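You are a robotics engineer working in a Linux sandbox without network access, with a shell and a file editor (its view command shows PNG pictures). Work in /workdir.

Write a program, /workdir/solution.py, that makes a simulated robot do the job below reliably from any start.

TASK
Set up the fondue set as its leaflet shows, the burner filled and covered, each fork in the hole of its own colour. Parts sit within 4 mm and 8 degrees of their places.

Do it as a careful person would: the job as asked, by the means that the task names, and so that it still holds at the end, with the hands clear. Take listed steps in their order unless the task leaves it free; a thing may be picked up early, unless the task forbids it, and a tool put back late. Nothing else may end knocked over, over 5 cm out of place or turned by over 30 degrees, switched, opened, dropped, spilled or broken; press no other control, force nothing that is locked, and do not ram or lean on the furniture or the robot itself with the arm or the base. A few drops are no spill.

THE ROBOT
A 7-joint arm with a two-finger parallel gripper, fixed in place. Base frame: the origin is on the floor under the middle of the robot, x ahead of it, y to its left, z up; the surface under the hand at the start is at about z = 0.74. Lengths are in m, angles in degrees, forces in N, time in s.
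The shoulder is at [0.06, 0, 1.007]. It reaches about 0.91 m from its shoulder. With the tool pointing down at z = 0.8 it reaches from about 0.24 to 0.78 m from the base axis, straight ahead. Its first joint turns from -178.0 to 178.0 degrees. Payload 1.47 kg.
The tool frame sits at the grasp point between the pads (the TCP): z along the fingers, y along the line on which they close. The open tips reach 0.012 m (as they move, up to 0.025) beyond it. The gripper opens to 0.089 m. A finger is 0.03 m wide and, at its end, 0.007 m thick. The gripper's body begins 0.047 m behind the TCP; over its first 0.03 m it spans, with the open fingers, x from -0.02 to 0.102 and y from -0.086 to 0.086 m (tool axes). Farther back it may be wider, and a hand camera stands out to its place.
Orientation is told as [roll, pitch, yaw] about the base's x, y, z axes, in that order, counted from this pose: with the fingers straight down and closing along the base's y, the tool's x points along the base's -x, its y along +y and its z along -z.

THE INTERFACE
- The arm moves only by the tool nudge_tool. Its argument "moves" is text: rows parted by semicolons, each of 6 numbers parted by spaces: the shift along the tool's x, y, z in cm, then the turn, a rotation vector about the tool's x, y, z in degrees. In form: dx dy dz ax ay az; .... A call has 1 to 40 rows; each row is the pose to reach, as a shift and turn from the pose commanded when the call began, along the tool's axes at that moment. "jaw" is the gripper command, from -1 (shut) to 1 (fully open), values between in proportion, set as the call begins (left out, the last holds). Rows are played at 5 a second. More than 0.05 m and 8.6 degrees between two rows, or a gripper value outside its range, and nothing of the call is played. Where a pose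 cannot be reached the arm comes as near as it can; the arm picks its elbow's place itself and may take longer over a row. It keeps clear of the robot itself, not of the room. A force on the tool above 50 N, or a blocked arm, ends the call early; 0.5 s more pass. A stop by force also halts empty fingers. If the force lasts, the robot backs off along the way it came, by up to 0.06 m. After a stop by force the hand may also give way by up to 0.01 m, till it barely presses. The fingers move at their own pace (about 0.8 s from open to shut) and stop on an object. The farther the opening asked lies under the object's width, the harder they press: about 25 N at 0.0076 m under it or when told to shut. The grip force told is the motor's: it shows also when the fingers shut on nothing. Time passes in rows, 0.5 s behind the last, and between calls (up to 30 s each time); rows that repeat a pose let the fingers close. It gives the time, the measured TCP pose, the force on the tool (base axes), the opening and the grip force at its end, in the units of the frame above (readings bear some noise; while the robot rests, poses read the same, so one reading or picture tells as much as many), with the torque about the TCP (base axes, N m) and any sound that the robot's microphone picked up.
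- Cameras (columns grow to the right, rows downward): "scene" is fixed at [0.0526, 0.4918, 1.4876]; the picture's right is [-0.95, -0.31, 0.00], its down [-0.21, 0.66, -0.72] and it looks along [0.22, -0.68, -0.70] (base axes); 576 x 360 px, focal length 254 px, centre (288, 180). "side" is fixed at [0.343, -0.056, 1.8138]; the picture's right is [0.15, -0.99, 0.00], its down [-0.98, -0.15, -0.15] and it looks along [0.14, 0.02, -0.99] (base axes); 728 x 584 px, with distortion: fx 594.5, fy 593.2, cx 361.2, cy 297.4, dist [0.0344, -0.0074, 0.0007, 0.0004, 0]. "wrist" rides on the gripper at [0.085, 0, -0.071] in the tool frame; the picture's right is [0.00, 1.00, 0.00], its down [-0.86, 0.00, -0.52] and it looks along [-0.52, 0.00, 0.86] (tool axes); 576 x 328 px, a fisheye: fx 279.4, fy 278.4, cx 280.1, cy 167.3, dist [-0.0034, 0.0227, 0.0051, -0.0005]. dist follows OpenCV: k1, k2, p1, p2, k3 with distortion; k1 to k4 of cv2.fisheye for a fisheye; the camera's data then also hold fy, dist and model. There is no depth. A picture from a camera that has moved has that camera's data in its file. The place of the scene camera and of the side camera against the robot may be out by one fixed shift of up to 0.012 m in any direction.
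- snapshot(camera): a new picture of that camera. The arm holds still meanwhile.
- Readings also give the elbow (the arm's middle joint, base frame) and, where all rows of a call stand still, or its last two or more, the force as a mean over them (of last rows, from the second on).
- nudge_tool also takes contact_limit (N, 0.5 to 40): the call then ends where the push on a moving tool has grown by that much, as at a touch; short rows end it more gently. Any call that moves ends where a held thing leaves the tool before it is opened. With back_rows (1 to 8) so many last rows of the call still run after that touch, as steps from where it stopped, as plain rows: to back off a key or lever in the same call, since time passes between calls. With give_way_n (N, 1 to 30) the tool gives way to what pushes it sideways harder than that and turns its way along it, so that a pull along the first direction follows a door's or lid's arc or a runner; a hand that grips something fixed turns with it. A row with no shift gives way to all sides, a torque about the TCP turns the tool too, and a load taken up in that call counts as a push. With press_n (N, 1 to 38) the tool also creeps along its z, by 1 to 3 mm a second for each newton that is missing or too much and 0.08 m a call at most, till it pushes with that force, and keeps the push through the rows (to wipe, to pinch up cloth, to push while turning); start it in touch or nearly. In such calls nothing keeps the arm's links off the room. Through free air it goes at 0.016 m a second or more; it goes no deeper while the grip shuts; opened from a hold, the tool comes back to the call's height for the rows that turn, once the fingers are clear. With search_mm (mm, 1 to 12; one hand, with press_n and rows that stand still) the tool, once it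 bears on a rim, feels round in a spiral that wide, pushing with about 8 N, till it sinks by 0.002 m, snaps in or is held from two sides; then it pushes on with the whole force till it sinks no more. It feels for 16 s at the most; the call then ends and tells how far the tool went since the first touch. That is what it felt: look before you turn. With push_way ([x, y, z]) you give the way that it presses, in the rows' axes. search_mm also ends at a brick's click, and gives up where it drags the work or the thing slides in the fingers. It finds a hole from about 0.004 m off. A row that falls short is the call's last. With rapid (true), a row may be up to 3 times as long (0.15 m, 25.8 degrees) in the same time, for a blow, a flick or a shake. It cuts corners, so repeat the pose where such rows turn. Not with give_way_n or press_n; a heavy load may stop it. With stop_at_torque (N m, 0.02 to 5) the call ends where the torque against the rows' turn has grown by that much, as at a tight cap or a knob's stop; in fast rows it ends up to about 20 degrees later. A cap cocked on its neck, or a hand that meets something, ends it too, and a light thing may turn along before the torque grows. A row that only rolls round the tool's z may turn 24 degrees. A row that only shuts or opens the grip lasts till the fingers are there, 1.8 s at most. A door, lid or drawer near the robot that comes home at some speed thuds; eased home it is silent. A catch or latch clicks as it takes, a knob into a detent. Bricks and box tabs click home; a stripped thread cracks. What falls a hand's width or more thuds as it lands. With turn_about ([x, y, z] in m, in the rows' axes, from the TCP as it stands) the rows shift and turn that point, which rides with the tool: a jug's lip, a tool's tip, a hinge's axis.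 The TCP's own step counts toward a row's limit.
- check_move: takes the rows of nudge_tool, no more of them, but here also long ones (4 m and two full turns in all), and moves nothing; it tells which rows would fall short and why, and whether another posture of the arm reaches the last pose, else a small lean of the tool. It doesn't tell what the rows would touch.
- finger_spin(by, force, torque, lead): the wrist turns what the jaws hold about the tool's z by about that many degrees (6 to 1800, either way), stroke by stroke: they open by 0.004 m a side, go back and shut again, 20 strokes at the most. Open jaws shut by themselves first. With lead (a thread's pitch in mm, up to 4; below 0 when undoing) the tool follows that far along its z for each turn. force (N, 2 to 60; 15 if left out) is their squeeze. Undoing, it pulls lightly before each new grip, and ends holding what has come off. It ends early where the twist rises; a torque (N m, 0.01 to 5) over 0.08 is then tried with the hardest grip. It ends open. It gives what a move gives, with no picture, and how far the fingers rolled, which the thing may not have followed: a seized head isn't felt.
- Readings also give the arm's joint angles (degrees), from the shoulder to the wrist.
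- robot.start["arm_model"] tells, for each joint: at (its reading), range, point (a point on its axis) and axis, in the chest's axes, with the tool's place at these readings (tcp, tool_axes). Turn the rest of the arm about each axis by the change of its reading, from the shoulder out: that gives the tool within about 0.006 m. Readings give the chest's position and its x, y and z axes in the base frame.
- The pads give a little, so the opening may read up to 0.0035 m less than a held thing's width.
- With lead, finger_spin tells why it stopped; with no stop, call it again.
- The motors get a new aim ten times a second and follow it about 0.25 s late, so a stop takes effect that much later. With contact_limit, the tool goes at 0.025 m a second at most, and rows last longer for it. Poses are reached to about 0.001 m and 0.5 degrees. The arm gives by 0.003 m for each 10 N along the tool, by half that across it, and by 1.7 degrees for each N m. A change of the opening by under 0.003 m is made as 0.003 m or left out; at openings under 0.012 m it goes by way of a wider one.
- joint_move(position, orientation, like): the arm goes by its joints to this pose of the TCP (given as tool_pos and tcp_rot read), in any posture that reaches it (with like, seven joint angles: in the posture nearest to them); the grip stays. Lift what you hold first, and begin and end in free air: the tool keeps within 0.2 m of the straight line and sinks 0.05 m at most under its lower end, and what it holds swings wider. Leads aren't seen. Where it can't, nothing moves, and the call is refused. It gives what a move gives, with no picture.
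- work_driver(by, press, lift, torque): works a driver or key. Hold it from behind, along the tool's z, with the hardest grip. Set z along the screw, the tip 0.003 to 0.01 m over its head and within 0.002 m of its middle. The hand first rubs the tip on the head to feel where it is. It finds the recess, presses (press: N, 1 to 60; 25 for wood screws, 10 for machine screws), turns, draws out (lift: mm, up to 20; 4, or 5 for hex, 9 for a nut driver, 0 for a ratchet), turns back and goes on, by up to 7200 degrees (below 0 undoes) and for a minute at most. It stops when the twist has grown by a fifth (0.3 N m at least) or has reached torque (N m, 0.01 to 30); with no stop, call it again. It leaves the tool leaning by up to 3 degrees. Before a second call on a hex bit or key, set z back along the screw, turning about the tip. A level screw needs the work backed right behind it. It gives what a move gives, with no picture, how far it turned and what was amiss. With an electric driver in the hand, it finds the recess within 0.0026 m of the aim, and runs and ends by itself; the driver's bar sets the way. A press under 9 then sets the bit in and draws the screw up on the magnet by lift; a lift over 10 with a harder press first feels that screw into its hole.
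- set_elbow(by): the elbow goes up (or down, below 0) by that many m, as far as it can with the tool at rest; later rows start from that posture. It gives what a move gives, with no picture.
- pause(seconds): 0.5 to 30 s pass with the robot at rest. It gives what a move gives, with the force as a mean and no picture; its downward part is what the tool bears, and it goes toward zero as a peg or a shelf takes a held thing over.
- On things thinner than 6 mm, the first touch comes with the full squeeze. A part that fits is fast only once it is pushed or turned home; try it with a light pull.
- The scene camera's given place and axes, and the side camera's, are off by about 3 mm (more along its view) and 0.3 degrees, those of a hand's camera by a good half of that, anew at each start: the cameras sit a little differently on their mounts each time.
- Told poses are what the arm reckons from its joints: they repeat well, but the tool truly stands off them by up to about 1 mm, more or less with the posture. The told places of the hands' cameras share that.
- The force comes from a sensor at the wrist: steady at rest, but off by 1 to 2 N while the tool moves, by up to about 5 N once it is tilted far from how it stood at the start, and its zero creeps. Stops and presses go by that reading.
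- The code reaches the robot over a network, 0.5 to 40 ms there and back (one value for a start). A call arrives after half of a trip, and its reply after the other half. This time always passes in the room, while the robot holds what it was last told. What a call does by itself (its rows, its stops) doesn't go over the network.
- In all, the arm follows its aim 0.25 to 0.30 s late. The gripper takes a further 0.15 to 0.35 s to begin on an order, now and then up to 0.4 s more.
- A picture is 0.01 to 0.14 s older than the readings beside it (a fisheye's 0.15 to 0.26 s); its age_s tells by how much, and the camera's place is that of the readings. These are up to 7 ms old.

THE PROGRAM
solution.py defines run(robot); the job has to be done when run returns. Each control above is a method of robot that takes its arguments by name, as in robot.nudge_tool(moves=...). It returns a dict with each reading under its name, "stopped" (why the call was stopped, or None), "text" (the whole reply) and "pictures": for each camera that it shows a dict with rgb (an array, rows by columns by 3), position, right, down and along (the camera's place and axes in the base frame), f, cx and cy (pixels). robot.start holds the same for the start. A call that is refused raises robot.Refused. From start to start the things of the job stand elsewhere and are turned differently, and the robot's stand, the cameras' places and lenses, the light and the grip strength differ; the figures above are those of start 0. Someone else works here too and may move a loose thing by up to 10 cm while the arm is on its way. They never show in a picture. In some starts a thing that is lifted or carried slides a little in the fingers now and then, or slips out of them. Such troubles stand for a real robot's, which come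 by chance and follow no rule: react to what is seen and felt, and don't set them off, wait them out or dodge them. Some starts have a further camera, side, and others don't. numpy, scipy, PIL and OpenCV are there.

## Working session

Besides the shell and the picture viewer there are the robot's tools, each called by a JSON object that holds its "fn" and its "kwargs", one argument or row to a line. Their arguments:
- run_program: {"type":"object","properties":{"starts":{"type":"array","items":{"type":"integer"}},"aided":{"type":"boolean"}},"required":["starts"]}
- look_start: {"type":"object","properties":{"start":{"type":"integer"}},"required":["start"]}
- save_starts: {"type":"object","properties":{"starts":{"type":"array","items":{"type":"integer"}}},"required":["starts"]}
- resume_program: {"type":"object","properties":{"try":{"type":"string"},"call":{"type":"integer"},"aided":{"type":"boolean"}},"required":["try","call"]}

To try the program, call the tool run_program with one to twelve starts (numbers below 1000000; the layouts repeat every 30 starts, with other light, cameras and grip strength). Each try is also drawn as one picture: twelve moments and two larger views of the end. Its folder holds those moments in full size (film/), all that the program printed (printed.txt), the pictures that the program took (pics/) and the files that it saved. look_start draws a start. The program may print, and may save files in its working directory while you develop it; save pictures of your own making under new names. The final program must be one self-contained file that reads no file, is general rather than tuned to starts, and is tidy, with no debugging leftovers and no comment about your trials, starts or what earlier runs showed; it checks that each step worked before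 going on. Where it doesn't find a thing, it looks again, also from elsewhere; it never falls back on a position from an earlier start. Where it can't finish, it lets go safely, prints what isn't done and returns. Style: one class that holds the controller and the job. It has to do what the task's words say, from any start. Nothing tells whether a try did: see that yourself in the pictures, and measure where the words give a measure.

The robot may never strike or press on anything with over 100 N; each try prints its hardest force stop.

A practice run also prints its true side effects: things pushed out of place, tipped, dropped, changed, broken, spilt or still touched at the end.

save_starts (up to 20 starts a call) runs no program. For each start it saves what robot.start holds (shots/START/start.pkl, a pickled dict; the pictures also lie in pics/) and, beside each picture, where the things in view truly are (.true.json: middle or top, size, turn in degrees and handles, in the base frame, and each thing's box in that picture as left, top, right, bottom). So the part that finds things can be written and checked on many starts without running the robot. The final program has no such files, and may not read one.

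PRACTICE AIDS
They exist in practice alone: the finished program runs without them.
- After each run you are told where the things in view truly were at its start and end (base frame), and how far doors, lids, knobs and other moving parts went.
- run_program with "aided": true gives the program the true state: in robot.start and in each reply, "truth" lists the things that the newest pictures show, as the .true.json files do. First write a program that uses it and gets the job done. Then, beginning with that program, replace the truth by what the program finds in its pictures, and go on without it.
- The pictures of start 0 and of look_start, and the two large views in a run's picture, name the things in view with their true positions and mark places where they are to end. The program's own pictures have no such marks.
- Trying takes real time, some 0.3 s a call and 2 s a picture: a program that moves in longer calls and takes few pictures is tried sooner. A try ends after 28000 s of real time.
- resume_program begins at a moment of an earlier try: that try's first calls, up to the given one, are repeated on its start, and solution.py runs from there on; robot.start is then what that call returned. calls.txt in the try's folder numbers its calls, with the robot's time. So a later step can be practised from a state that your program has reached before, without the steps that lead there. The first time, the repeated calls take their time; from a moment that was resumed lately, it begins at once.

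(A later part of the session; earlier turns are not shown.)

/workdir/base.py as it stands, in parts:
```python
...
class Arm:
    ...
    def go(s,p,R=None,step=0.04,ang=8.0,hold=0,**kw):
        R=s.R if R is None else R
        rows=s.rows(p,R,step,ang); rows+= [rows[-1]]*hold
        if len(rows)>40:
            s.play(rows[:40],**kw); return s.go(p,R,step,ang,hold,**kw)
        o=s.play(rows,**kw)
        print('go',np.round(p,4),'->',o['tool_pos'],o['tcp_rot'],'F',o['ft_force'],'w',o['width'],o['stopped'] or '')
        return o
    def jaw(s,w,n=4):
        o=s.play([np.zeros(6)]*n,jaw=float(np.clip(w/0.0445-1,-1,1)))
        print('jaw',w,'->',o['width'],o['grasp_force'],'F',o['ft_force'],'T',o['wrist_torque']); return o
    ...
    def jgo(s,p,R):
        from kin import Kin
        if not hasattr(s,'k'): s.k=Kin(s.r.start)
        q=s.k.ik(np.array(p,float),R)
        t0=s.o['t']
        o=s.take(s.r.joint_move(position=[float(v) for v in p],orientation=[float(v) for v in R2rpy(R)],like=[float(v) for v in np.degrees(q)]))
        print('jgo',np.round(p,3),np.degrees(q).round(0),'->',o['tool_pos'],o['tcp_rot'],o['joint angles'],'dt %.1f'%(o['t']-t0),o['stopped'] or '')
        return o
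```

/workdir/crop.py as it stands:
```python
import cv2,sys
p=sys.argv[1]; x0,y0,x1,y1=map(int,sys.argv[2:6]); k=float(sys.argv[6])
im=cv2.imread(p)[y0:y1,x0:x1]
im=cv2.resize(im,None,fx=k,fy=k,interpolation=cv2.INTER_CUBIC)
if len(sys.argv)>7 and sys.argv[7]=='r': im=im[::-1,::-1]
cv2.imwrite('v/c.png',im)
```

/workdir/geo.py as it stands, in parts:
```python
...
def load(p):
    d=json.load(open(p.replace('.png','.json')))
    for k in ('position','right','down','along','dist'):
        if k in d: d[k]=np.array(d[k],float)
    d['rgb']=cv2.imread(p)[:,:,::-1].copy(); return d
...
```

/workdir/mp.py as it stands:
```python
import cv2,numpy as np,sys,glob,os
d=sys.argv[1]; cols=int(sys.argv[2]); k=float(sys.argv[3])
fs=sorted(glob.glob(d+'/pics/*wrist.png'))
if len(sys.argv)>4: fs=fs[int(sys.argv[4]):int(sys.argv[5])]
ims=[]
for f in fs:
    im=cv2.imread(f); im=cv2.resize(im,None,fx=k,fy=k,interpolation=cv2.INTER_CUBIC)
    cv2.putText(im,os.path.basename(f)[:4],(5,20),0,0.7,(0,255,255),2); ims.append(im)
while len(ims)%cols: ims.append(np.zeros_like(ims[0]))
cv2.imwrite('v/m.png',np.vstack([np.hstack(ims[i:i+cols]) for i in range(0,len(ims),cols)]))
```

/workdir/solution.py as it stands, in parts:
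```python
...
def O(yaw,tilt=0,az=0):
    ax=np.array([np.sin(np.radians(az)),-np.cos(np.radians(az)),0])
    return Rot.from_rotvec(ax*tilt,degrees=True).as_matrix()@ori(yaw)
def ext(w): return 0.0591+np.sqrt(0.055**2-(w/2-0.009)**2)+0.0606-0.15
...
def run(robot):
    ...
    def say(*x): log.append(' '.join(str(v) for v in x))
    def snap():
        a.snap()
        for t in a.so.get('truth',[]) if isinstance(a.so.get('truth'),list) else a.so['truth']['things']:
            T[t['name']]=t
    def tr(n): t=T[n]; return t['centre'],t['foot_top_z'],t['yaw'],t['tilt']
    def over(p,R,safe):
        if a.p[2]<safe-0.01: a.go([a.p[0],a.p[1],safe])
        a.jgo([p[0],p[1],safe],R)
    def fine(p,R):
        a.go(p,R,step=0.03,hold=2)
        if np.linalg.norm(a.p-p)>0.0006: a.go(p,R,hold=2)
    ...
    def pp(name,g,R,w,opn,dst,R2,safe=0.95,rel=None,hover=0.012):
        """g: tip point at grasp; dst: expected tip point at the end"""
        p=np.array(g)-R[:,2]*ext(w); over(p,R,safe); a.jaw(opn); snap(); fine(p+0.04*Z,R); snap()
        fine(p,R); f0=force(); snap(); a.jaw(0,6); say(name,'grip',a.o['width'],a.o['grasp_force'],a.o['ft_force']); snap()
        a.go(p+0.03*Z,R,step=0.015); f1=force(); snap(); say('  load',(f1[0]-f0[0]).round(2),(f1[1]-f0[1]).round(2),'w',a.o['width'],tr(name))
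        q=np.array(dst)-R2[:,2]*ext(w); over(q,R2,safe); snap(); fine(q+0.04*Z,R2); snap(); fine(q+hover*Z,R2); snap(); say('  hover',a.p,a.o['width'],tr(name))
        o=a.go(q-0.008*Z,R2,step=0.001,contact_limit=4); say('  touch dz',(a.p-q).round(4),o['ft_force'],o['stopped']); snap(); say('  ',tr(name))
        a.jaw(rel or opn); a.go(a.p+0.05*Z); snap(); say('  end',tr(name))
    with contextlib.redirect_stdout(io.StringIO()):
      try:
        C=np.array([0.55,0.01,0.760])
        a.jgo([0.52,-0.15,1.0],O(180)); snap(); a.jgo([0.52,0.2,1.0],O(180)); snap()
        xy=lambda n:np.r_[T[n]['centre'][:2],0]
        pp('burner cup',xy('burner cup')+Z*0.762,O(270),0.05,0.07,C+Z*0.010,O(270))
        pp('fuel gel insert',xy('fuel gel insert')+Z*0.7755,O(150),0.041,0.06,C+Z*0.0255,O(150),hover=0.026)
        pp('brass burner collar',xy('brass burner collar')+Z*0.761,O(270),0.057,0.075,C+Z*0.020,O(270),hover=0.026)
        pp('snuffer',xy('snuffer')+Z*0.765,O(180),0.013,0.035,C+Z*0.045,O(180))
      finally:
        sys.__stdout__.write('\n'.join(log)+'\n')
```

```bash
cd /workdir; python3 - <<'E'
s=open('solution.py').read()
s=s.replace("""        p=np.array(g)-R[:,2]*ext(w); over(p,R,safe); a.jaw(opn); snap(); fine(p+0.04*Z,R); snap()
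""","""        for _ in range(3):
            g0=g(); p=np.array(g0)-R[:,2]*ext(w); over(p,R,safe); a.jaw(opn); snap(); fine(p+0.04*Z,R); snap()
            if np.linalg.norm(g()-g0)<0.0015: break
            say('moved')
""")
i=s.index("        pp('burner cup'"); j=s.index("      finally")
s=s[:i]+"""        pp('burner cup',lambda:xy('burner cup')+Z*0.762,O(270),0.05,0.07,C+Z*0.011,O(270))
        pp('fuel gel insert',lambda:xy('fuel gel insert')+Z*0.7755,O(150),0.041,0.06,C+Z*0.0265,O(150),hover=0.026)
        pp('brass burner collar',lambda:xy('brass burner collar')+Z*0.761,O(270),0.057,0.075,C+Z*0.020,O(270),hover=0.026)
        pp('snuffer',lambda:xy('snuffer')+Z*0.765,O(180),0.0156,0.035,C+Z*0.045,O(180))
        for k,(ang,yaw) in enumerate([(0,180),(120,270),(240,270)]):
            S=C+0.07*np.array([np.cos(np.radians(ang)),np.sin(np.radians(ang)),0])
            pp('iron leg',lambda:np.array([0.48,0.175+0.05*k,0.820]),O(270),0.017,0.035,S+Z*0.066,O(yaw),safe=1.0,hover=0.02)
        u=np.array([0.5,0.866,0])
        pp('iron pot ring',lambda:xy('iron pot ring')+[-0.01,0,0]+0.053*u+Z*0.7535,O(150),0.014,0.035,C+0.053*u+Z*0.09,O(150),safe=1.0,hover=0.02)
        u=np.array([-1,0,0])
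        pp('fondue pot',lambda:xy('fondue pot')+0.055*u+Z*0.793,O(90),0.004,0.035,C+0.055*u+Z*0.14,O(90),safe=1.0,hover=0.015)
        pp('fork ring',lambda:xy('fork ring')+Z*0.762,O(270),0.038,0.05,C+Z*0.17,O(270),safe=1.02,hover=0.015)
        for n,ang,yaw in [('red',270,180),('yellow',330,240),('green',30,120),('blue',90,180),('white',150,240),('purple',210,120)]:
            S=C+0.04*np.array([np.cos(np.radians(ang)),np.sin(np.radians(ang)),0])
            n=n+' fondue fork'
            pp(n,lambda:xy(n)+Z*0.862,O(180),0.014,0.028,S+Z*0.218,O(yaw),safe=1.10,hover=0.075)
"""+s[j:]
s=s.replace("def tr(n): t=T[n]; return","def tr(n):\n        t=T[n]\n        if n=='iron leg': t=min([x for x in (a.so['truth'] if isinstance(a.so['truth'],list) else a.so['truth']['things']) if x['name']==n],key=lambda x:np.linalg.norm(np.array(x['centre'])[:2]-a.p[:2]))\n        return")
s=s.replace("o=a.go(q-0.008*Z,R2,step=0.001,contact_limit=4)","o=a.go(q-0.008*Z,R2,step=(hover+0.008)/38,contact_limit=4)").replace("o['stopped']); snap(); say('  ',tr(name))","bool(o['stopped'])); snap()").replace("say('  hover',a.p,a.o['width'],tr(name))","say('  hover',a.p,tr(name))")
open('solution.py','w').write(s)
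E
```

```text
(no output)
```

{"fn": "run_program", "kwargs": {
  "starts": [10],
  "aided": true
}}

```text
start 10: the program crashed; ended at 340 s after 294 calls; force stops 1, the hardest at 50 N; side effects: fd lid is still touched; picture: runs/009_start10/film.png
truly, at the start (base frame, m): burner cup middle [0.651, -0.266, 0.764], turned 92.0 degrees; fuel gel insert middle [0.578, -0.138, 0.767], turned 177.0 degrees; brass burner collar middle [0.698, 0.02, 0.764], turned -91.0 degrees; snuffer middle [0.462, -0.155, 0.764], turned 61.0 degrees; iron leg middle [0.48, 0.275, 0.805], turned -90.0 degrees; iron leg middle [0.48, 0.225, 0.805], turned -90.0 degrees; iron leg middle [0.48, 0.175, 0.805], turned -90.0 degrees; iron pot ring middle [0.59, 0.21, 0.758], turned -90.0 degrees; fondue pot middle [0.702, 0.288, 0.785], turned -90.0 degrees; fork ring middle [0.704, 0.12, 0.765], turned -90.0 degrees; red fondue fork middle [0.73, -0.17, 0.821], turned -90.0 degrees; yellow fondue fork middle [0.68, -0.215, 0.821], turned -90.0 degrees; green fondue fork middle [0.68, -0.125, 0.821], turned -90.0 degrees; blue fondue fork middle [0.73, -0.215, 0.821], turned -90.0 degrees; white fondue fork middle [0.68, -0.17, 0.821], turned -90.0 degrees; purple fondue fork middle [0.73, -0.125, 0.821], turned -90.0 degrees
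truly, at the end (base frame, m): burner cup middle [0.551, 0.011, 0.773], turned 91.0 degrees; fuel gel insert middle [0.552, 0.01, 0.78], turned 178.0 degrees; brass burner collar middle [0.698, 0.02, 0.764], turned -90.0 degrees; snuffer middle [0.55, 0.009, 0.807], turned 60.0 degrees; iron leg middle [0.515, -0.051, 0.812], turned -89.0 degrees; iron leg middle [0.515, 0.07, 0.812], turned -90.0 degrees; iron leg middle [0.621, 0.01, 0.812], turned -176.0 degrees; iron pot ring middle [0.56, 0.01, 0.857], turned -90.0 degrees; fondue pot middle [0.55, 0.01, 0.889], turned -91.0 degrees; fork ring middle [0.55, 0.009, 1.083], turned -90.0 degrees; red fondue fork middle [0.73, -0.17, 0.821], turned -90.0 degrees; yellow fondue fork middle [0.68, -0.215, 0.821], turned -90.0 degrees; green fondue fork middle [0.68, -0.125, 0.821], turned -90.0 degrees; blue fondue fork middle [0.73, -0.215, 0.821], turned -90.0 degrees; white fondue fork middle [0.68, -0.17, 0.821], turned -90.0 degrees; purple fondue fork middle [0.73, -0.125, 0.821], turned -90.0 degrees
, [0.782, 0.882], -90.0, 0)
  touch dz [-0.0001 -0.0002  0.0005] [0.1, -0.2, 0.7] True
  end ([0.515, -0.051, 0.812], [0.762, 0.862], -89.0, 0)
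iron pot ring grip 0.0163 28.1 [0.1, 0.0, 0.3]
  load [-0.1  -0.11 -4.26] [ 0.21 -0.11 -0.01] w 0.0163 ([0.59, 0.21, 0.787], [0.78, 0.794], -90.0, 1)
  hover [0.576  0.0555 0.8945] ([0.559, 0.01, 0.873], [0.865, 0.881], -90.0, 1)
  touch dz [0.0004 0.0004 0.003 ] [0.1, 0.2, -1.9] True
  end ([0.56, 0.01, 0.857], [0.851, 0.863], -90.0, 0)
fondue pot grip 0.0044 26.6 [-0.9, 1.2, 0.6]
  load [ 0.22  0.33 -7.09] [-0.05  0.41 -0.01] w 0.0048 ([0.702, 0.287, 0.814], [0.779, 0.849], -91.0, 1)
  hover [0.4952 0.0096 0.9398] ([0.55, 0.009, 0.907], [0.872, 0.942], -91.0, 1)
  touch dz [-0.0001  0.0005 -0.0029] [0.0, -0.1, -4.9] True
  end ([0.55, 0.01, 0.889], [0.856, 0.923], -91.0, 0)
fork ring grip 0.0367 28.1 [-1.1, -0.5, 3.9]
  load [  0.27  -0.35 -18.72] [ 0.05 -0.08  0.  ] w 0.0367 ([0.706, 0.149, 0.794], [0.78, 0.808], -90.0, 0)
  hover [0.5495 0.0097 0.9689] ([0.55, 0.009, 0.949], [0.935, 0.963], -90.0, 0)
  touch dz [ 0.0004  0.     -0.0045] [-0.1, -0.2, 0.6] True
  end ([0.55, 0.01, 0.98], [0.967, 0.994], -90.0, 0)
AttributeError: 'NoneType' object has no attribute 'degrees'

The above exception was the direct cause of the following exception:

Traceback (most recent call last):
  File "solution.py", line 60, in run
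    pp(n,lambda:xy(n)+Z*0.862,O(180),0.014,0.028,S+Z*0.218,O(yaw),safe=1.10,hover=0.075)
    ~~^^^^^^^^^^^^^^^^^^^^^^^^^^^^^^^^^^^^^^^^^^^^^^^^^^^^^^^^^^^^^^^^^^^^^^^^^^^^^^^^^^
  File "solution.py", line 32, in pp
    g0=g(); p=np.array(g0)-R[:,2]*ext(w); over(p,R,safe); a.jaw(opn); snap(); fine(p+0.04*Z,R); snap()
                                          ~~~~^^^^^^^^^^
  File "solution.py", line 24, in over
    a.jgo([p[0],p[1],safe],R)
    ~~~~~^^^^^^^^^^^^^^^^^^^^
  File "/workdir/base.py", line 37, in jgo
    o=s.take(s.r.joint_move(position=[float(v) for v in p],orientation=[float(v) for v in R2rpy(R)],like=[float(v) for v in np.degrees(q)]))
                                                                                                                            ~~~~~~~~~~^^^
TypeError: loop of ufunc does not support argument 0 of type NoneType which has no callable degrees method
```

```bash
cd /workdir; head -27 runs/009_start10/printed.txt; ls runs/009_start10/pics/*wrist.png | wc -l; python3 mp.py runs/009_start10 6 0.56 20 62
```

```text
burner cup grip 0.0493 27.7 [-0.4, -0.2, 0.2]
  load [-0.08 -0.06 -0.43] [ 0.02 -0.01 -0.01] w 0.0493 ([0.651, -0.266, 0.794], [0.782, 0.806], 92.0, 0)
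  hover [0.5505 0.0102 0.8052] ([0.551, 0.011, 0.779], [0.767, 0.791], 91.0, 0)
  touch dz [0.0003 0.0002 0.0062] [-0.1, 0.0, 0.9] True
  end ([0.55, 0.011, 0.773], [0.761, 0.785], 90.0, 0)
fuel gel insert grip 0.0408 28.5 [0.0, -0.7, 0.6]
  load [-0.23  0.47 -0.77] [-0.05 -0.01  0.  ] w 0.0408 ([0.577, -0.138, 0.798], [0.783, 0.813], 177.0, 0)
  hover [0.5497 0.0104 0.8363] ([0.549, 0.01, 0.805], [0.79, 0.82], 177.0, 0)
  touch dz [0.0003 0.0004 0.0017] [-0.4, -0.5, 0.6] True
  end ([0.55, 0.011, 0.78], [0.765, 0.795], 177.0, 0)
brass burner collar grip 0.0571 27.7 [0.0, -0.3, 0.2]
  load [0.2  0.16 0.06] [0.   0.03 0.01] w 0.0 ([0.698, 0.02, 0.764], [0.752, 0.777], -90.0, 0)
  hover [0.5502 0.0099 0.8271] ([0.698, 0.02, 0.764], [0.752, 0.777], -90.0, 0)
  touch dz [0.001  0.0002 0.018 ] [0.2, 0.1, 0.7] True
  end ([0.698, 0.02, 0.764], [0.752, 0.777], -90.0, 0)
snuffer grip 0.0156 27.4 [-0.2, -0.1, 0.3]
  load [-0.09  0.13 -0.36] [-0.04 -0.02  0.  ] w 0.0156 ([0.462, -0.155, 0.794], [0.782, 0.806], 61.0, 0)
  hover [0.5504 0.0098 0.8412] ([0.55, 0.01, 0.815], [0.803, 0.828], 61.0, 0)
  touch dz [ 0.0001 -0.0006  0.0036] [-0.1, 0.1, 1.3] True
  end ([0.55, 0.009, 0.807], [0.795, 0.819], 60.0, 0)
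iron leg grip 0.0167 28.0 [0.2, -0.2, 0.2]
  load [-0.26 -0.11 -1.51] [ 0.01 -0.02 -0.01] w 0.0167 ([0.481, 0.175, 0.835], [0.784, 0.885], -90.0, 1)
  hover [0.6204 0.0101 0.8706] ([0.621, 0.01, 0.831], [0.781, 0.881], 180.0, 0)
  touch dz [0.0006 0.0001 0.0017] [0.1, -0.4, 0.4] True
  end ([0.621, 0.01, 0.812], [0.762, 0.862], -176.0, 0)
iron leg grip 0.0167 27.9 [-0.2, -0.3, 0.5]
  load [-0.2  -0.57 -1.47] [ 0.03 -0.04 -0.01] w 0.0167 ([0.48, 0.225, 0.836], [0.786, 0.886], -90.0, 1)
103
```

View /workdir/v/m.png

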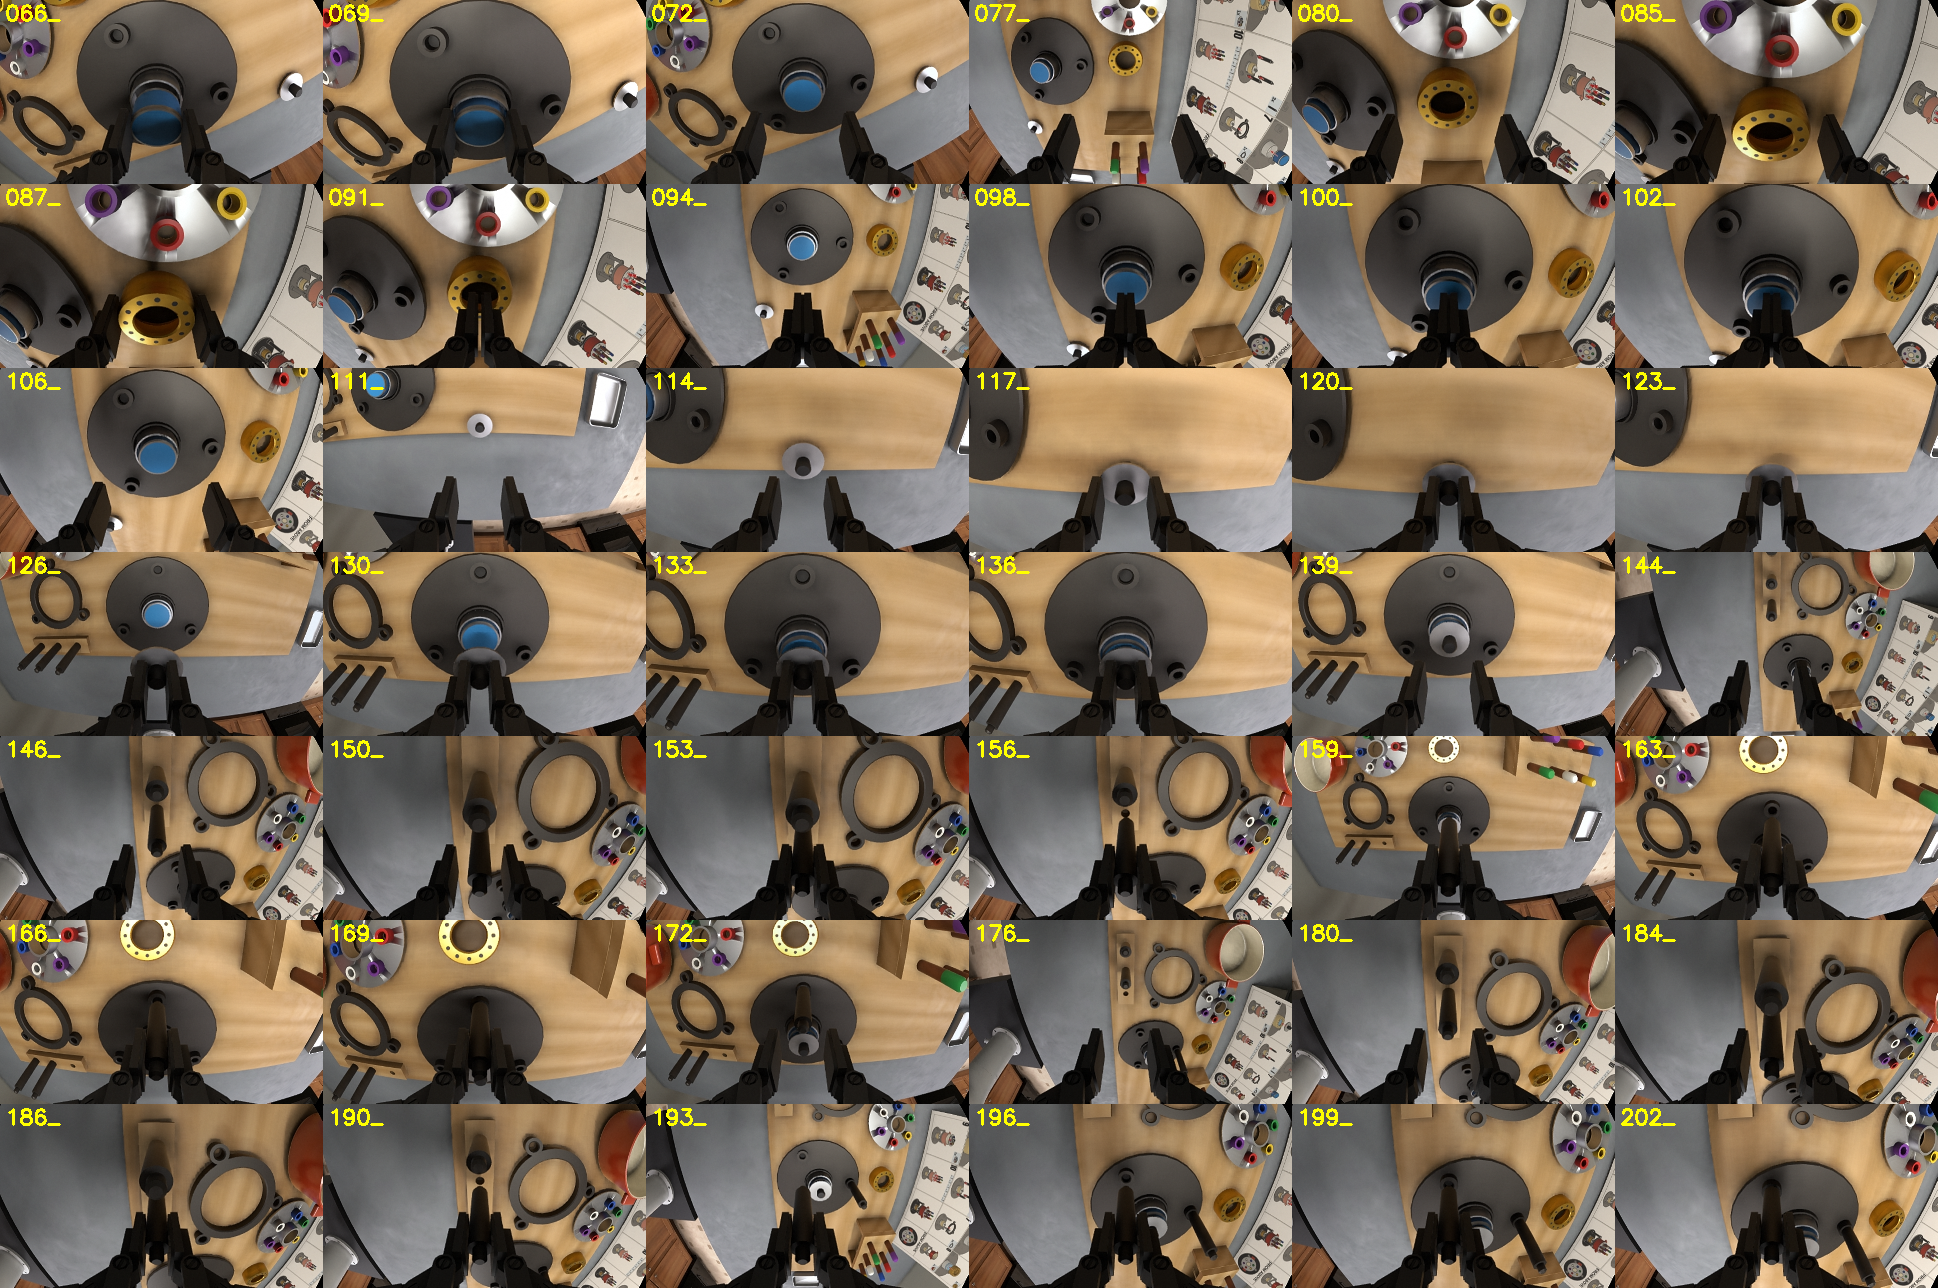

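```bash
cd /workdir; python3 mp.py runs/009_start10 5 0.68 73 103
```

```text
(no output)
```

View /workdir/v/m.png

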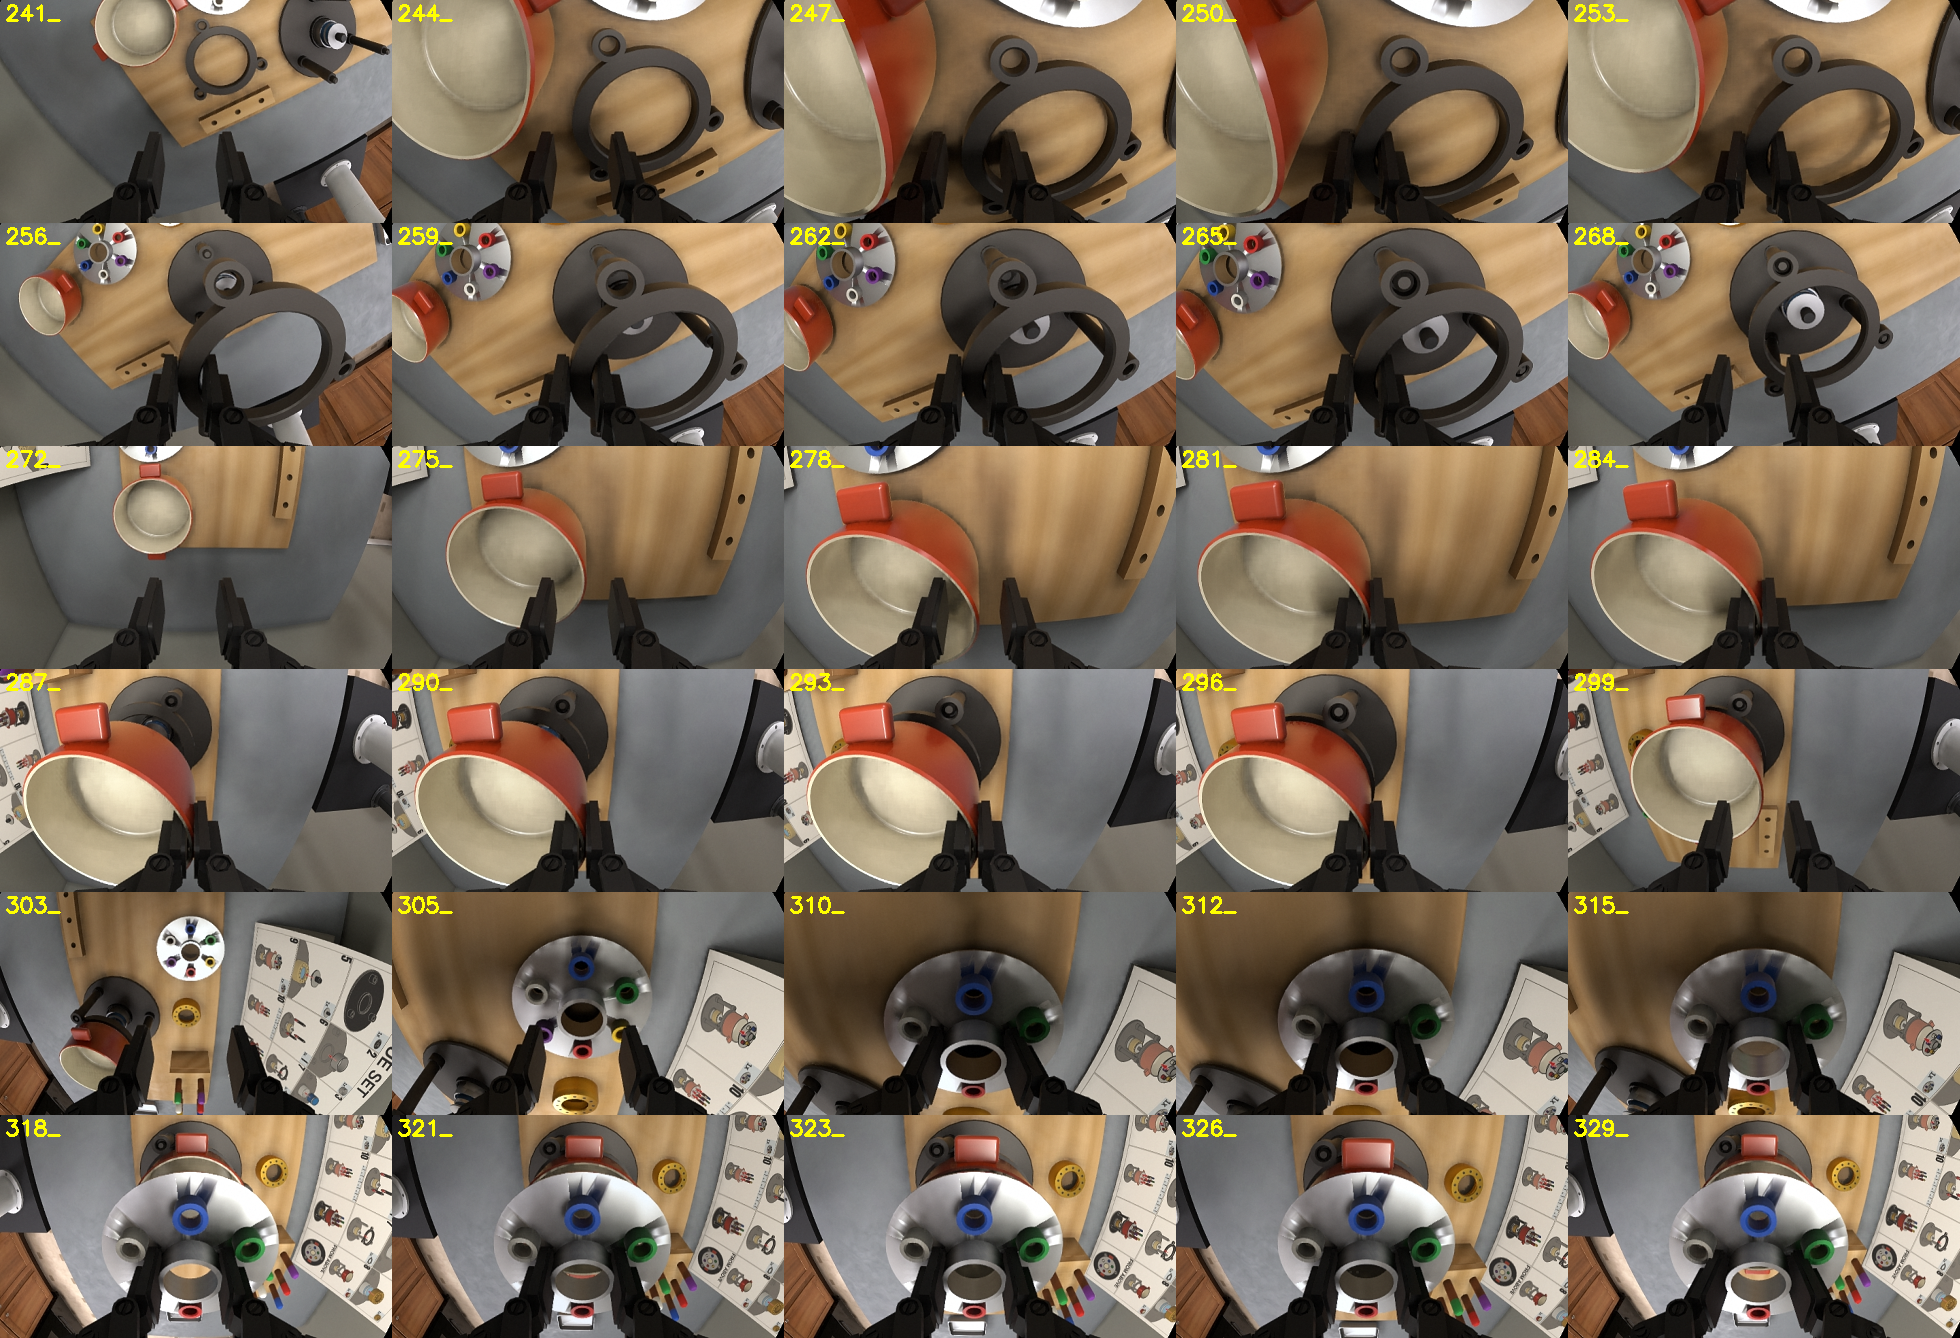

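```bash
cd /workdir; sed -n 258,272p runs/009_start10/calls.txt; cp solution.py explore1.py; python3 - <<'E'
s=open('solution.py').read()
i=s.index("        a.jgo([0.52,-0.15"); j=s.index("      finally")
s=s[:i]+"""        from kin import Kin
        a.k=Kin(pickle.load(open('/workdir/shots/10/start.pkl','rb')))
        a.go(a.p+0.05*Z); a.jgo([0.6,0.0,1.04],O(180)); snap()
        xy=lambda n:np.r_[T[n]['centre'][:2],0]
        pp('fork ring',lambda:xy('fork ring')+Z*0.766,O(240),0.037,0.044,C+Z*0.172,O(240),safe=1.0,hover=0.015)
        for n,ang in [('red',270),('yellow',330),('green',30),('blue',90),('white',150),('purple',210)]:
            S=C+0.04*np.array([np.cos(np.radians(ang)),np.sin(np.radians(ang)),0])
            n=n+' fondue fork'
            pp(n,lambda:xy(n)+Z*0.862,O(180,15),0.014,0.028,S+Z*0.218,O(180,15),safe=1.10,hover=0.075)
"""+s[j:]
s=s.replace("""        a.jgo([p[0],p[1],safe],R)
""","""        a.jgo([p[0],p[1],safe],R)
""")
s=s.replace("q=np.array(dst)-R2[:,2]*ext(w); over(q,R2,safe); snap(); fine(q+0.04*Z,R2); snap();","q=np.array(dst)-R2[:,2]*ext(w); over(q,R2,safe); snap(); fine(q+(hover+0.01)*Z,R2); snap();")
open('solution.py','w').write(s)
E
python3 crop.py runs/006_start2/pics/066_wrist.png 150 160 420 328 5 r
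```

```text
258 288.4 s nudge_tool
259 289.6 s nudge_tool
260 289.6 s snapshot
261 297.1 s nudge_tool
262 297.1 s snapshot
263 298.8 s nudge_tool
264 299.8 s nudge_tool
265 299.8 s snapshot
266 300.7 s nudge_tool
267 304.7 s joint_move
268 306.5 s nudge_tool
269 306.5 s snapshot
270 308.8 s nudge_tool
271 308.8 s snapshot
272 311.0 s nudge_tool
```

View /workdir/v/c.png

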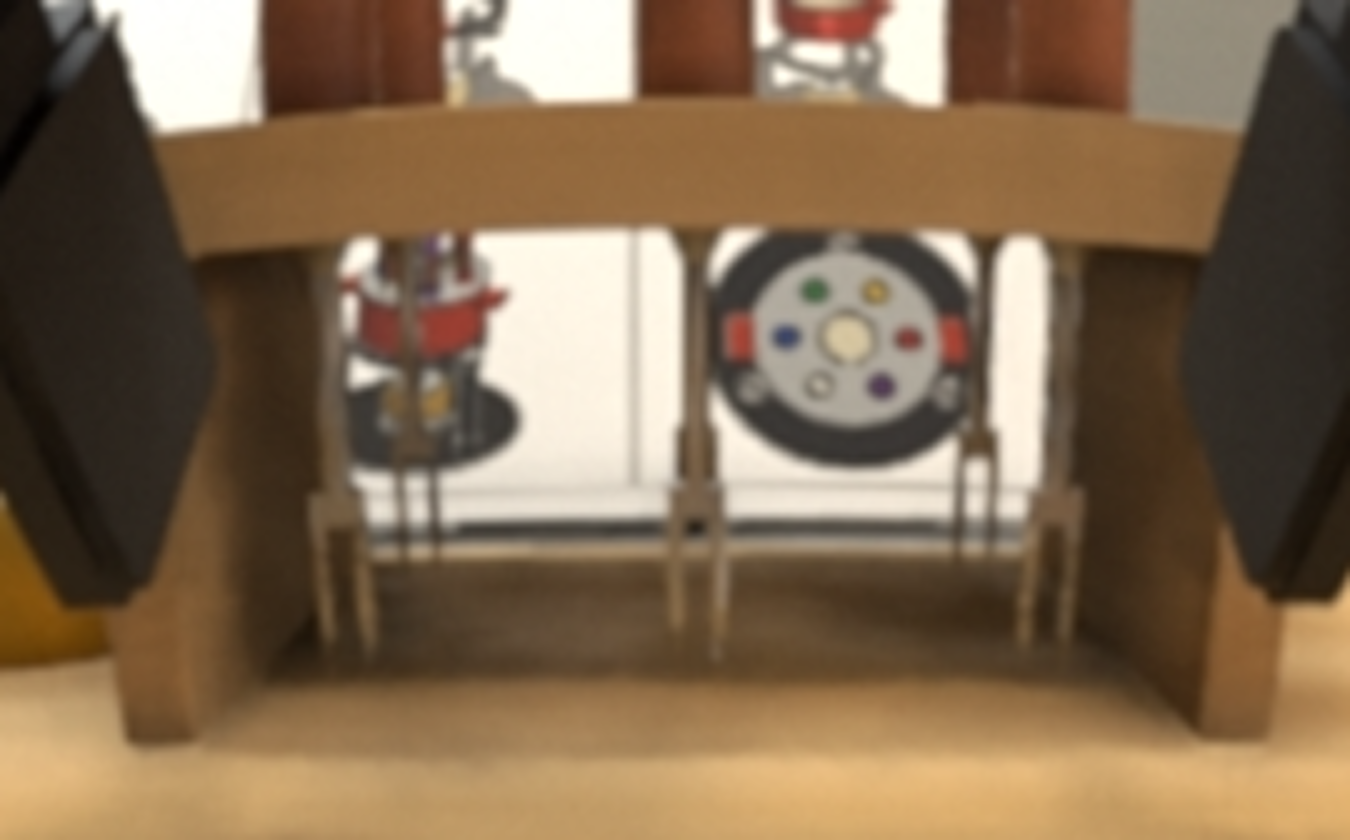

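{"fn": "resume_program", "kwargs": {
  "try": "009_start10",
  "call": 264,
  "aided": true
}}

```text
start 10: the program ran to its end; ended at 541 s after 201 calls; force stops 0; side effects: none; picture: runs/010_start10/film.png
truly, at the start (base frame, m): burner cup middle [0.651, -0.266, 0.764], turned 92.0 degrees; fuel gel insert middle [0.578, -0.138, 0.767], turned 177.0 degrees; brass burner collar middle [0.698, 0.02, 0.764], turned -91.0 degrees; snuffer middle [0.462, -0.155, 0.764], turned 61.0 degrees; iron leg middle [0.48, 0.275, 0.805], turned -90.0 degrees; iron leg middle [0.48, 0.225, 0.805], turned -90.0 degrees; iron leg middle [0.48, 0.175, 0.805], turned -90.0 degrees; iron pot ring middle [0.59, 0.21, 0.758], turned -90.0 degrees; fondue pot middle [0.702, 0.288, 0.785], turned -90.0 degrees; fork ring middle [0.704, 0.12, 0.765], turned -90.0 degrees; red fondue fork middle [0.73, -0.17, 0.821], turned -90.0 degrees; yellow fondue fork middle [0.68, -0.215, 0.821], turned -90.0 degrees; green fondue fork middle [0.68, -0.125, 0.821], turned -90.0 degrees; blue fondue fork middle [0.73, -0.215, 0.821], turned -90.0 degrees; white fondue fork middle [0.68, -0.17, 0.821], turned -90.0 degrees; purple fondue fork middle [0.73, -0.125, 0.821], turned -90.0 degrees
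truly, at the end (base frame, m): burner cup middle [0.551, 0.011, 0.773], turned 91.0 degrees; fuel gel insert middle [0.552, 0.01, 0.78], turned 178.0 degrees; brass burner collar middle [0.698, 0.02, 0.764], turned -90.0 degrees; snuffer middle [0.55, 0.009, 0.807], turned 60.0 degrees; iron leg middle [0.515, -0.051, 0.812], turned -89.0 degrees; iron leg middle [0.515, 0.07, 0.812], turned -90.0 degrees; iron leg middle [0.621, 0.01, 0.812], turned -176.0 degrees; iron pot ring middle [0.56, 0.01, 0.857], turned -90.0 degrees; fondue pot middle [0.55, 0.011, 0.889], turned -90.0 degrees; fork ring middle [0.549, 0.011, 0.929], turned -88.0 degrees; red fondue fork middle [0.55, -0.028, 0.934], turned -85.0 degrees; yellow fondue fork middle [0.583, -0.007, 0.934], turned -88.0 degrees; green fondue fork middle [0.582, 0.031, 0.934], turned -87.0 degrees; blue fondue fork middle [0.401, 0.134, 0.752], turned 74.0 degrees; white fondue fork middle [0.515, 0.03, 0.934], turned -91.0 degrees; purple fondue fork middle [0.516, -0.01, 0.934], turned -90.0 degrees
fork ring grip 0.0367 28.1 [0.0, -0.4, 0.5]
  load [ 0.12  0.01 -1.27] [-0.01  0.01  0.  ] w 0.0367 ([0.707, 0.15, 0.796], [0.782, 0.81], -89.0, 0)
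  hover [0.5498 0.0097 0.9711] ([0.55, 0.01, 0.947], [0.933, 0.961], -89.0, 1)
  touch dz [ 0.     -0.0005 -0.0021] [0.1, 0.0, 0.8] True
  end ([0.55, 0.01, 0.929], [0.916, 0.943], -90.0, 0)
red fondue fork grip 0.0143 28.1 [-0.1, -0.4, 0.9]
  load [ 0.03  0.04 -0.61] [ 0.01 -0.03  0.  ] w 0.0143 ([0.73, -0.17, 0.852], [0.786, 0.917], -90.0, 1)
  hover [ 0.5438 -0.0301  1.0773] ([0.55, -0.03, 1.013], [0.947, 1.079], -90.0, 0)
  touch dz [-0.0003  0.0008 -0.0031] [-0.1, 0.2, 0.8] True
  end ([0.55, -0.029, 0.934], [0.869, 1.0], -90.0, 0)
yellow fondue fork grip 0.0143 28.3 [-0.2, -0.3, 0.4]
  load [-0.19 -0.06 -0.25] [ 0.05 -0.03 -0.01] w 0.0143 ([0.681, -0.214, 0.853], [0.787, 0.918], -90.0, 0)
  hover [ 0.5782 -0.0097  1.0765] ([0.585, -0.009, 1.013], [0.948, 1.079], -90.0, 1)
  touch dz [ 0.0001 -0.0002 -0.0039] [-0.4, -0.1, 0.9] True
  end ([0.585, -0.01, 0.934], [0.869, 1.0], -90.0, 0)
green fondue fork grip 0.0143 27.8 [-0.2, -0.2, 0.3]
  load [ 0.06 -0.12 -0.05] [0.03 0.01 0.01] w 0.0143 ([0.68, -0.125, 0.852], [0.786, 0.917], -90.0, 1)
  hover [0.5782 0.0302 1.0767] ([0.584, 0.03, 1.013], [0.947, 1.078], -90.0, 0)
  touch dz [ 0.0002  0.0002 -0.0034] [-0.6, -0.2, 1.2] True
  end ([0.585, 0.03, 0.934], [0.869, 1.0], -90.0, 0)
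blue fondue fork grip 0.0143 27.7 [0.0, -0.1, 0.7]
  load [-0.39 -0.42 -0.44] [ 0.02 -0.07  0.01] w 0.0143 ([0.73, -0.215, 0.852], [0.787, 0.918], -90.0, 1)
  hover [0.5432 0.0499 1.0767] ([0.562, 0.05, 1.015], [0.95, 1.08], -97.0, 17)
  touch dz [-0.0003  0.0002  0.0475] [-0.1, -0.5, 1.4] True
  end ([0.401, 0.134, 0.752], [0.732, 0.772], 74.0, 81)
white fondue fork grip 0.0143 28.0 [-0.3, -0.3, 0.5]
  load [ 0.17  0.55 -0.55] [-0.07  0.02 -0.03] w 0.0143 ([0.68, -0.17, 0.852], [0.786, 0.917], -90.0, 0)
  hover [0.5086 0.0302 1.0765] ([0.516, 0.031, 1.012], [0.947, 1.078], -90.0, 0)
  touch dz [-0.0001  0.0001 -0.0032] [0.0, -0.1, 1.2] True
  end ([0.516, 0.03, 0.934], [0.869, 1.0], -90.0, 0)
purple fondue fork grip 0.0143 27.9 [-0.1, -0.2, 0.5]
  load [-0.18  0.08 -0.72] [-0.03 -0.04  0.01] w 0.0143 ([0.73, -0.125, 0.851], [0.785, 0.916], -90.0, 0)
  hover [ 0.5092 -0.0095  1.0762] ([0.517, -0.01, 1.012], [0.946, 1.077], -90.0, 1)
  touch dz [ 0.     -0.0001 -0.0028] [-0.2, -0.4, 0.9] True
  end ([0.516, -0.01, 0.934], [0.869, 1.0], -90.0, 0)
```

```bash
cd /workdir; ls; ls runs/010_start10/pics/*wrist.png | wc -l; python3 mp.py runs/010_start10 5 0.68 30 55
```

```text
__pycache__
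base.py
crop.py
explore1.py
geo.py
kin.py
leaf.py
mont.py
mp.py
orth.py
pics
runs
shots
solution.py
start0
tab.py
tab.txt
v
71
```

View /workdir/v/m.png

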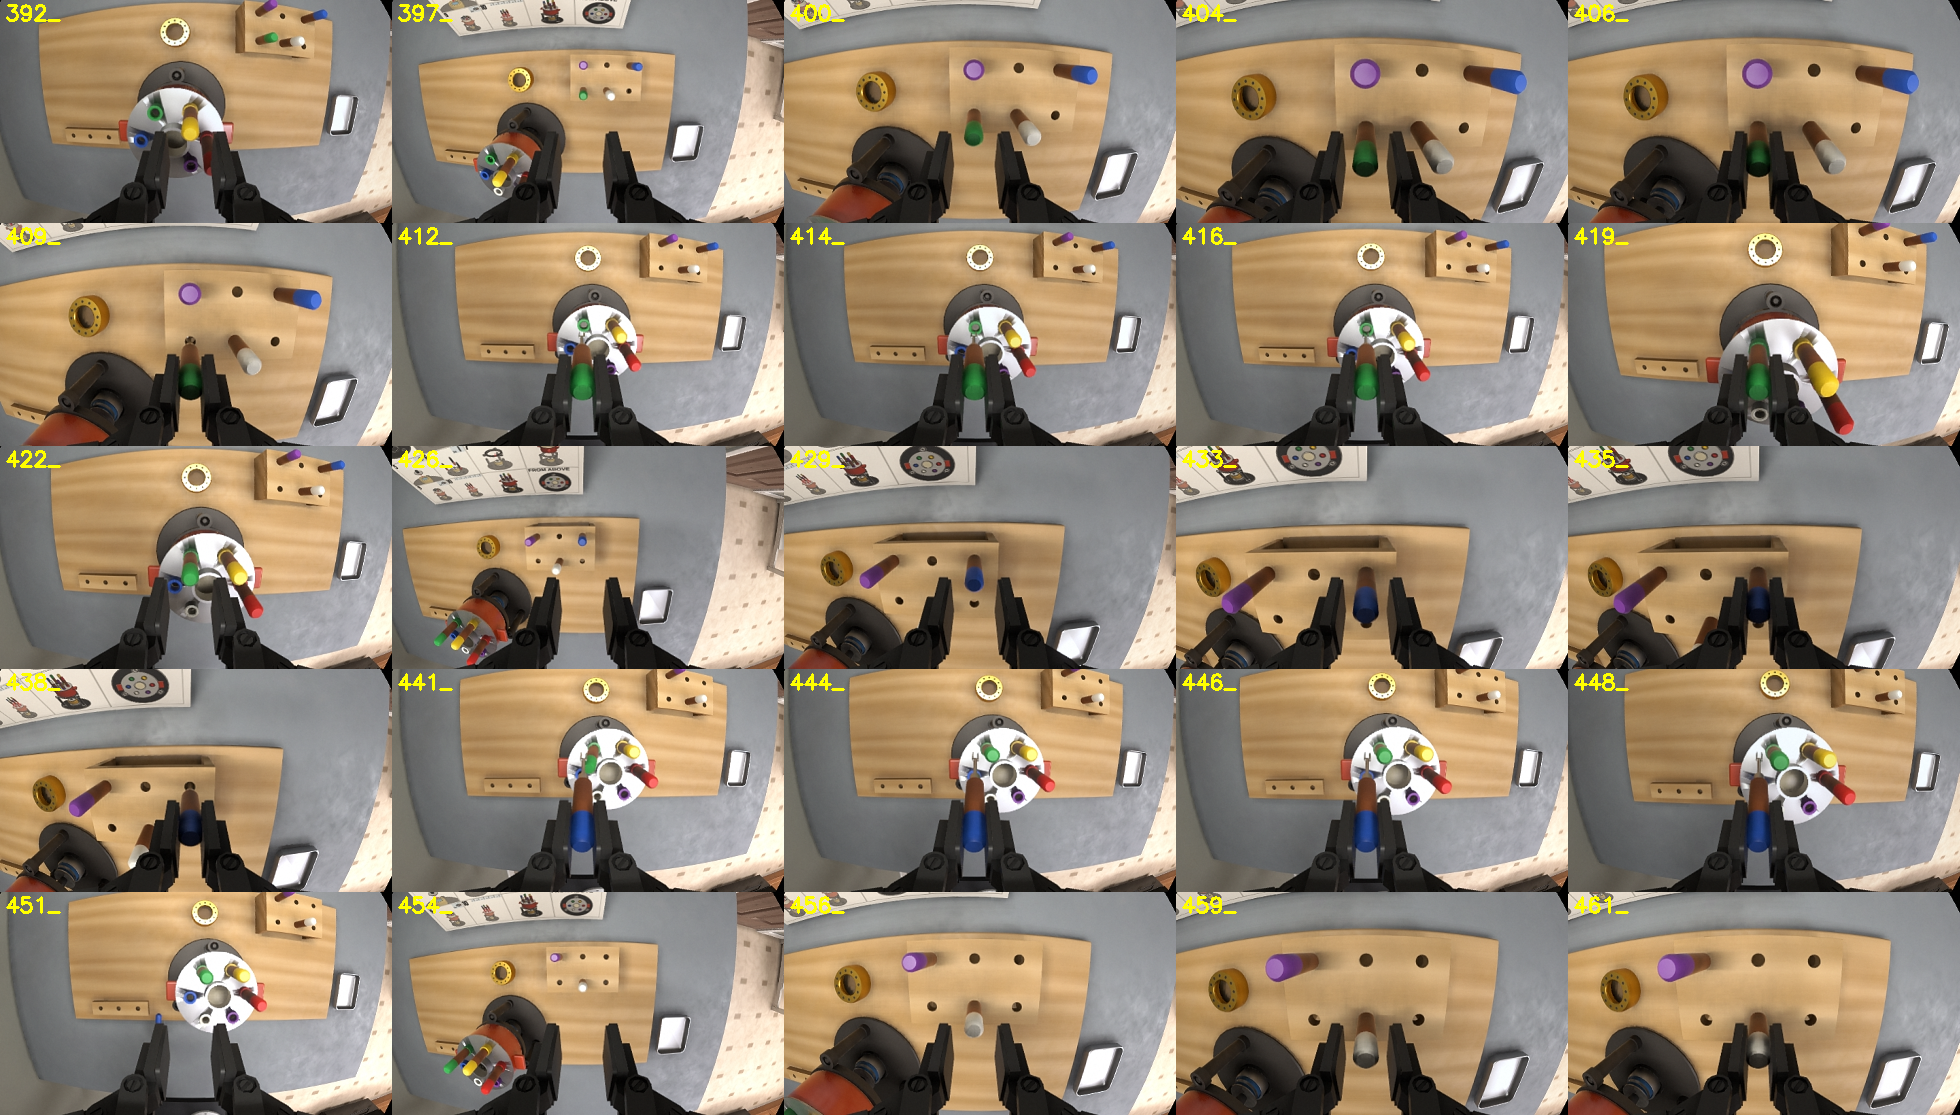

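```bash
cd /workdir; ls runs/009_start10/pics | head -8; cat > crops.py <<'E'
import cv2,numpy as np,sys
def crops(items,cols,size=480,gain=1.0,out='v/m.png'):
    ims=[]
    for f,u,v,h in items:
        im=cv2.imread(f) if isinstance(f,str) else f
        k=size/(2*h); M=np.array([[k,0,size/2-k*u],[0,k,size/2-k*v]])
        im=cv2.warpAffine(im,M,(size,size),flags=cv2.INTER_CUBIC)
        ims.append((255*(im/255.)**(1/gain)).astype(np.uint8))
    while len(ims)%cols: ims.append(np.zeros_like(ims[0]))
    cv2.imwrite(out,np.vstack([np.hstack(ims[i:i+cols]) for i in range(0,len(ims),cols)]))
if __name__=='__main__':
    a='runs/006_start2/pics/%03d_wrist.png'; b='runs/009_start10/pics/%03d_wrist.png'; c='runs/010_start10/pics/%03d_wrist.png'
    crops([(a%3,282,210,70),(a%8,282,220,70),(b%85,282,235,80),(a%75,280,215,45),(b%163,280,200,110),(a%70,320,210,110),(c%444,280,225,90),(b%156,280,200,90),(b%296,200,150,150),(b%265,320,120,110),(b%139,280,180,70),(c%404,280,190,110)],4,gain=1.4)
E
python3 crops.py
```

```text
000_scene.json
000_scene.png
000_side.json
000_side.png
000_wrist.json
000_wrist.png
002_wrist.json
002_wrist.png
```

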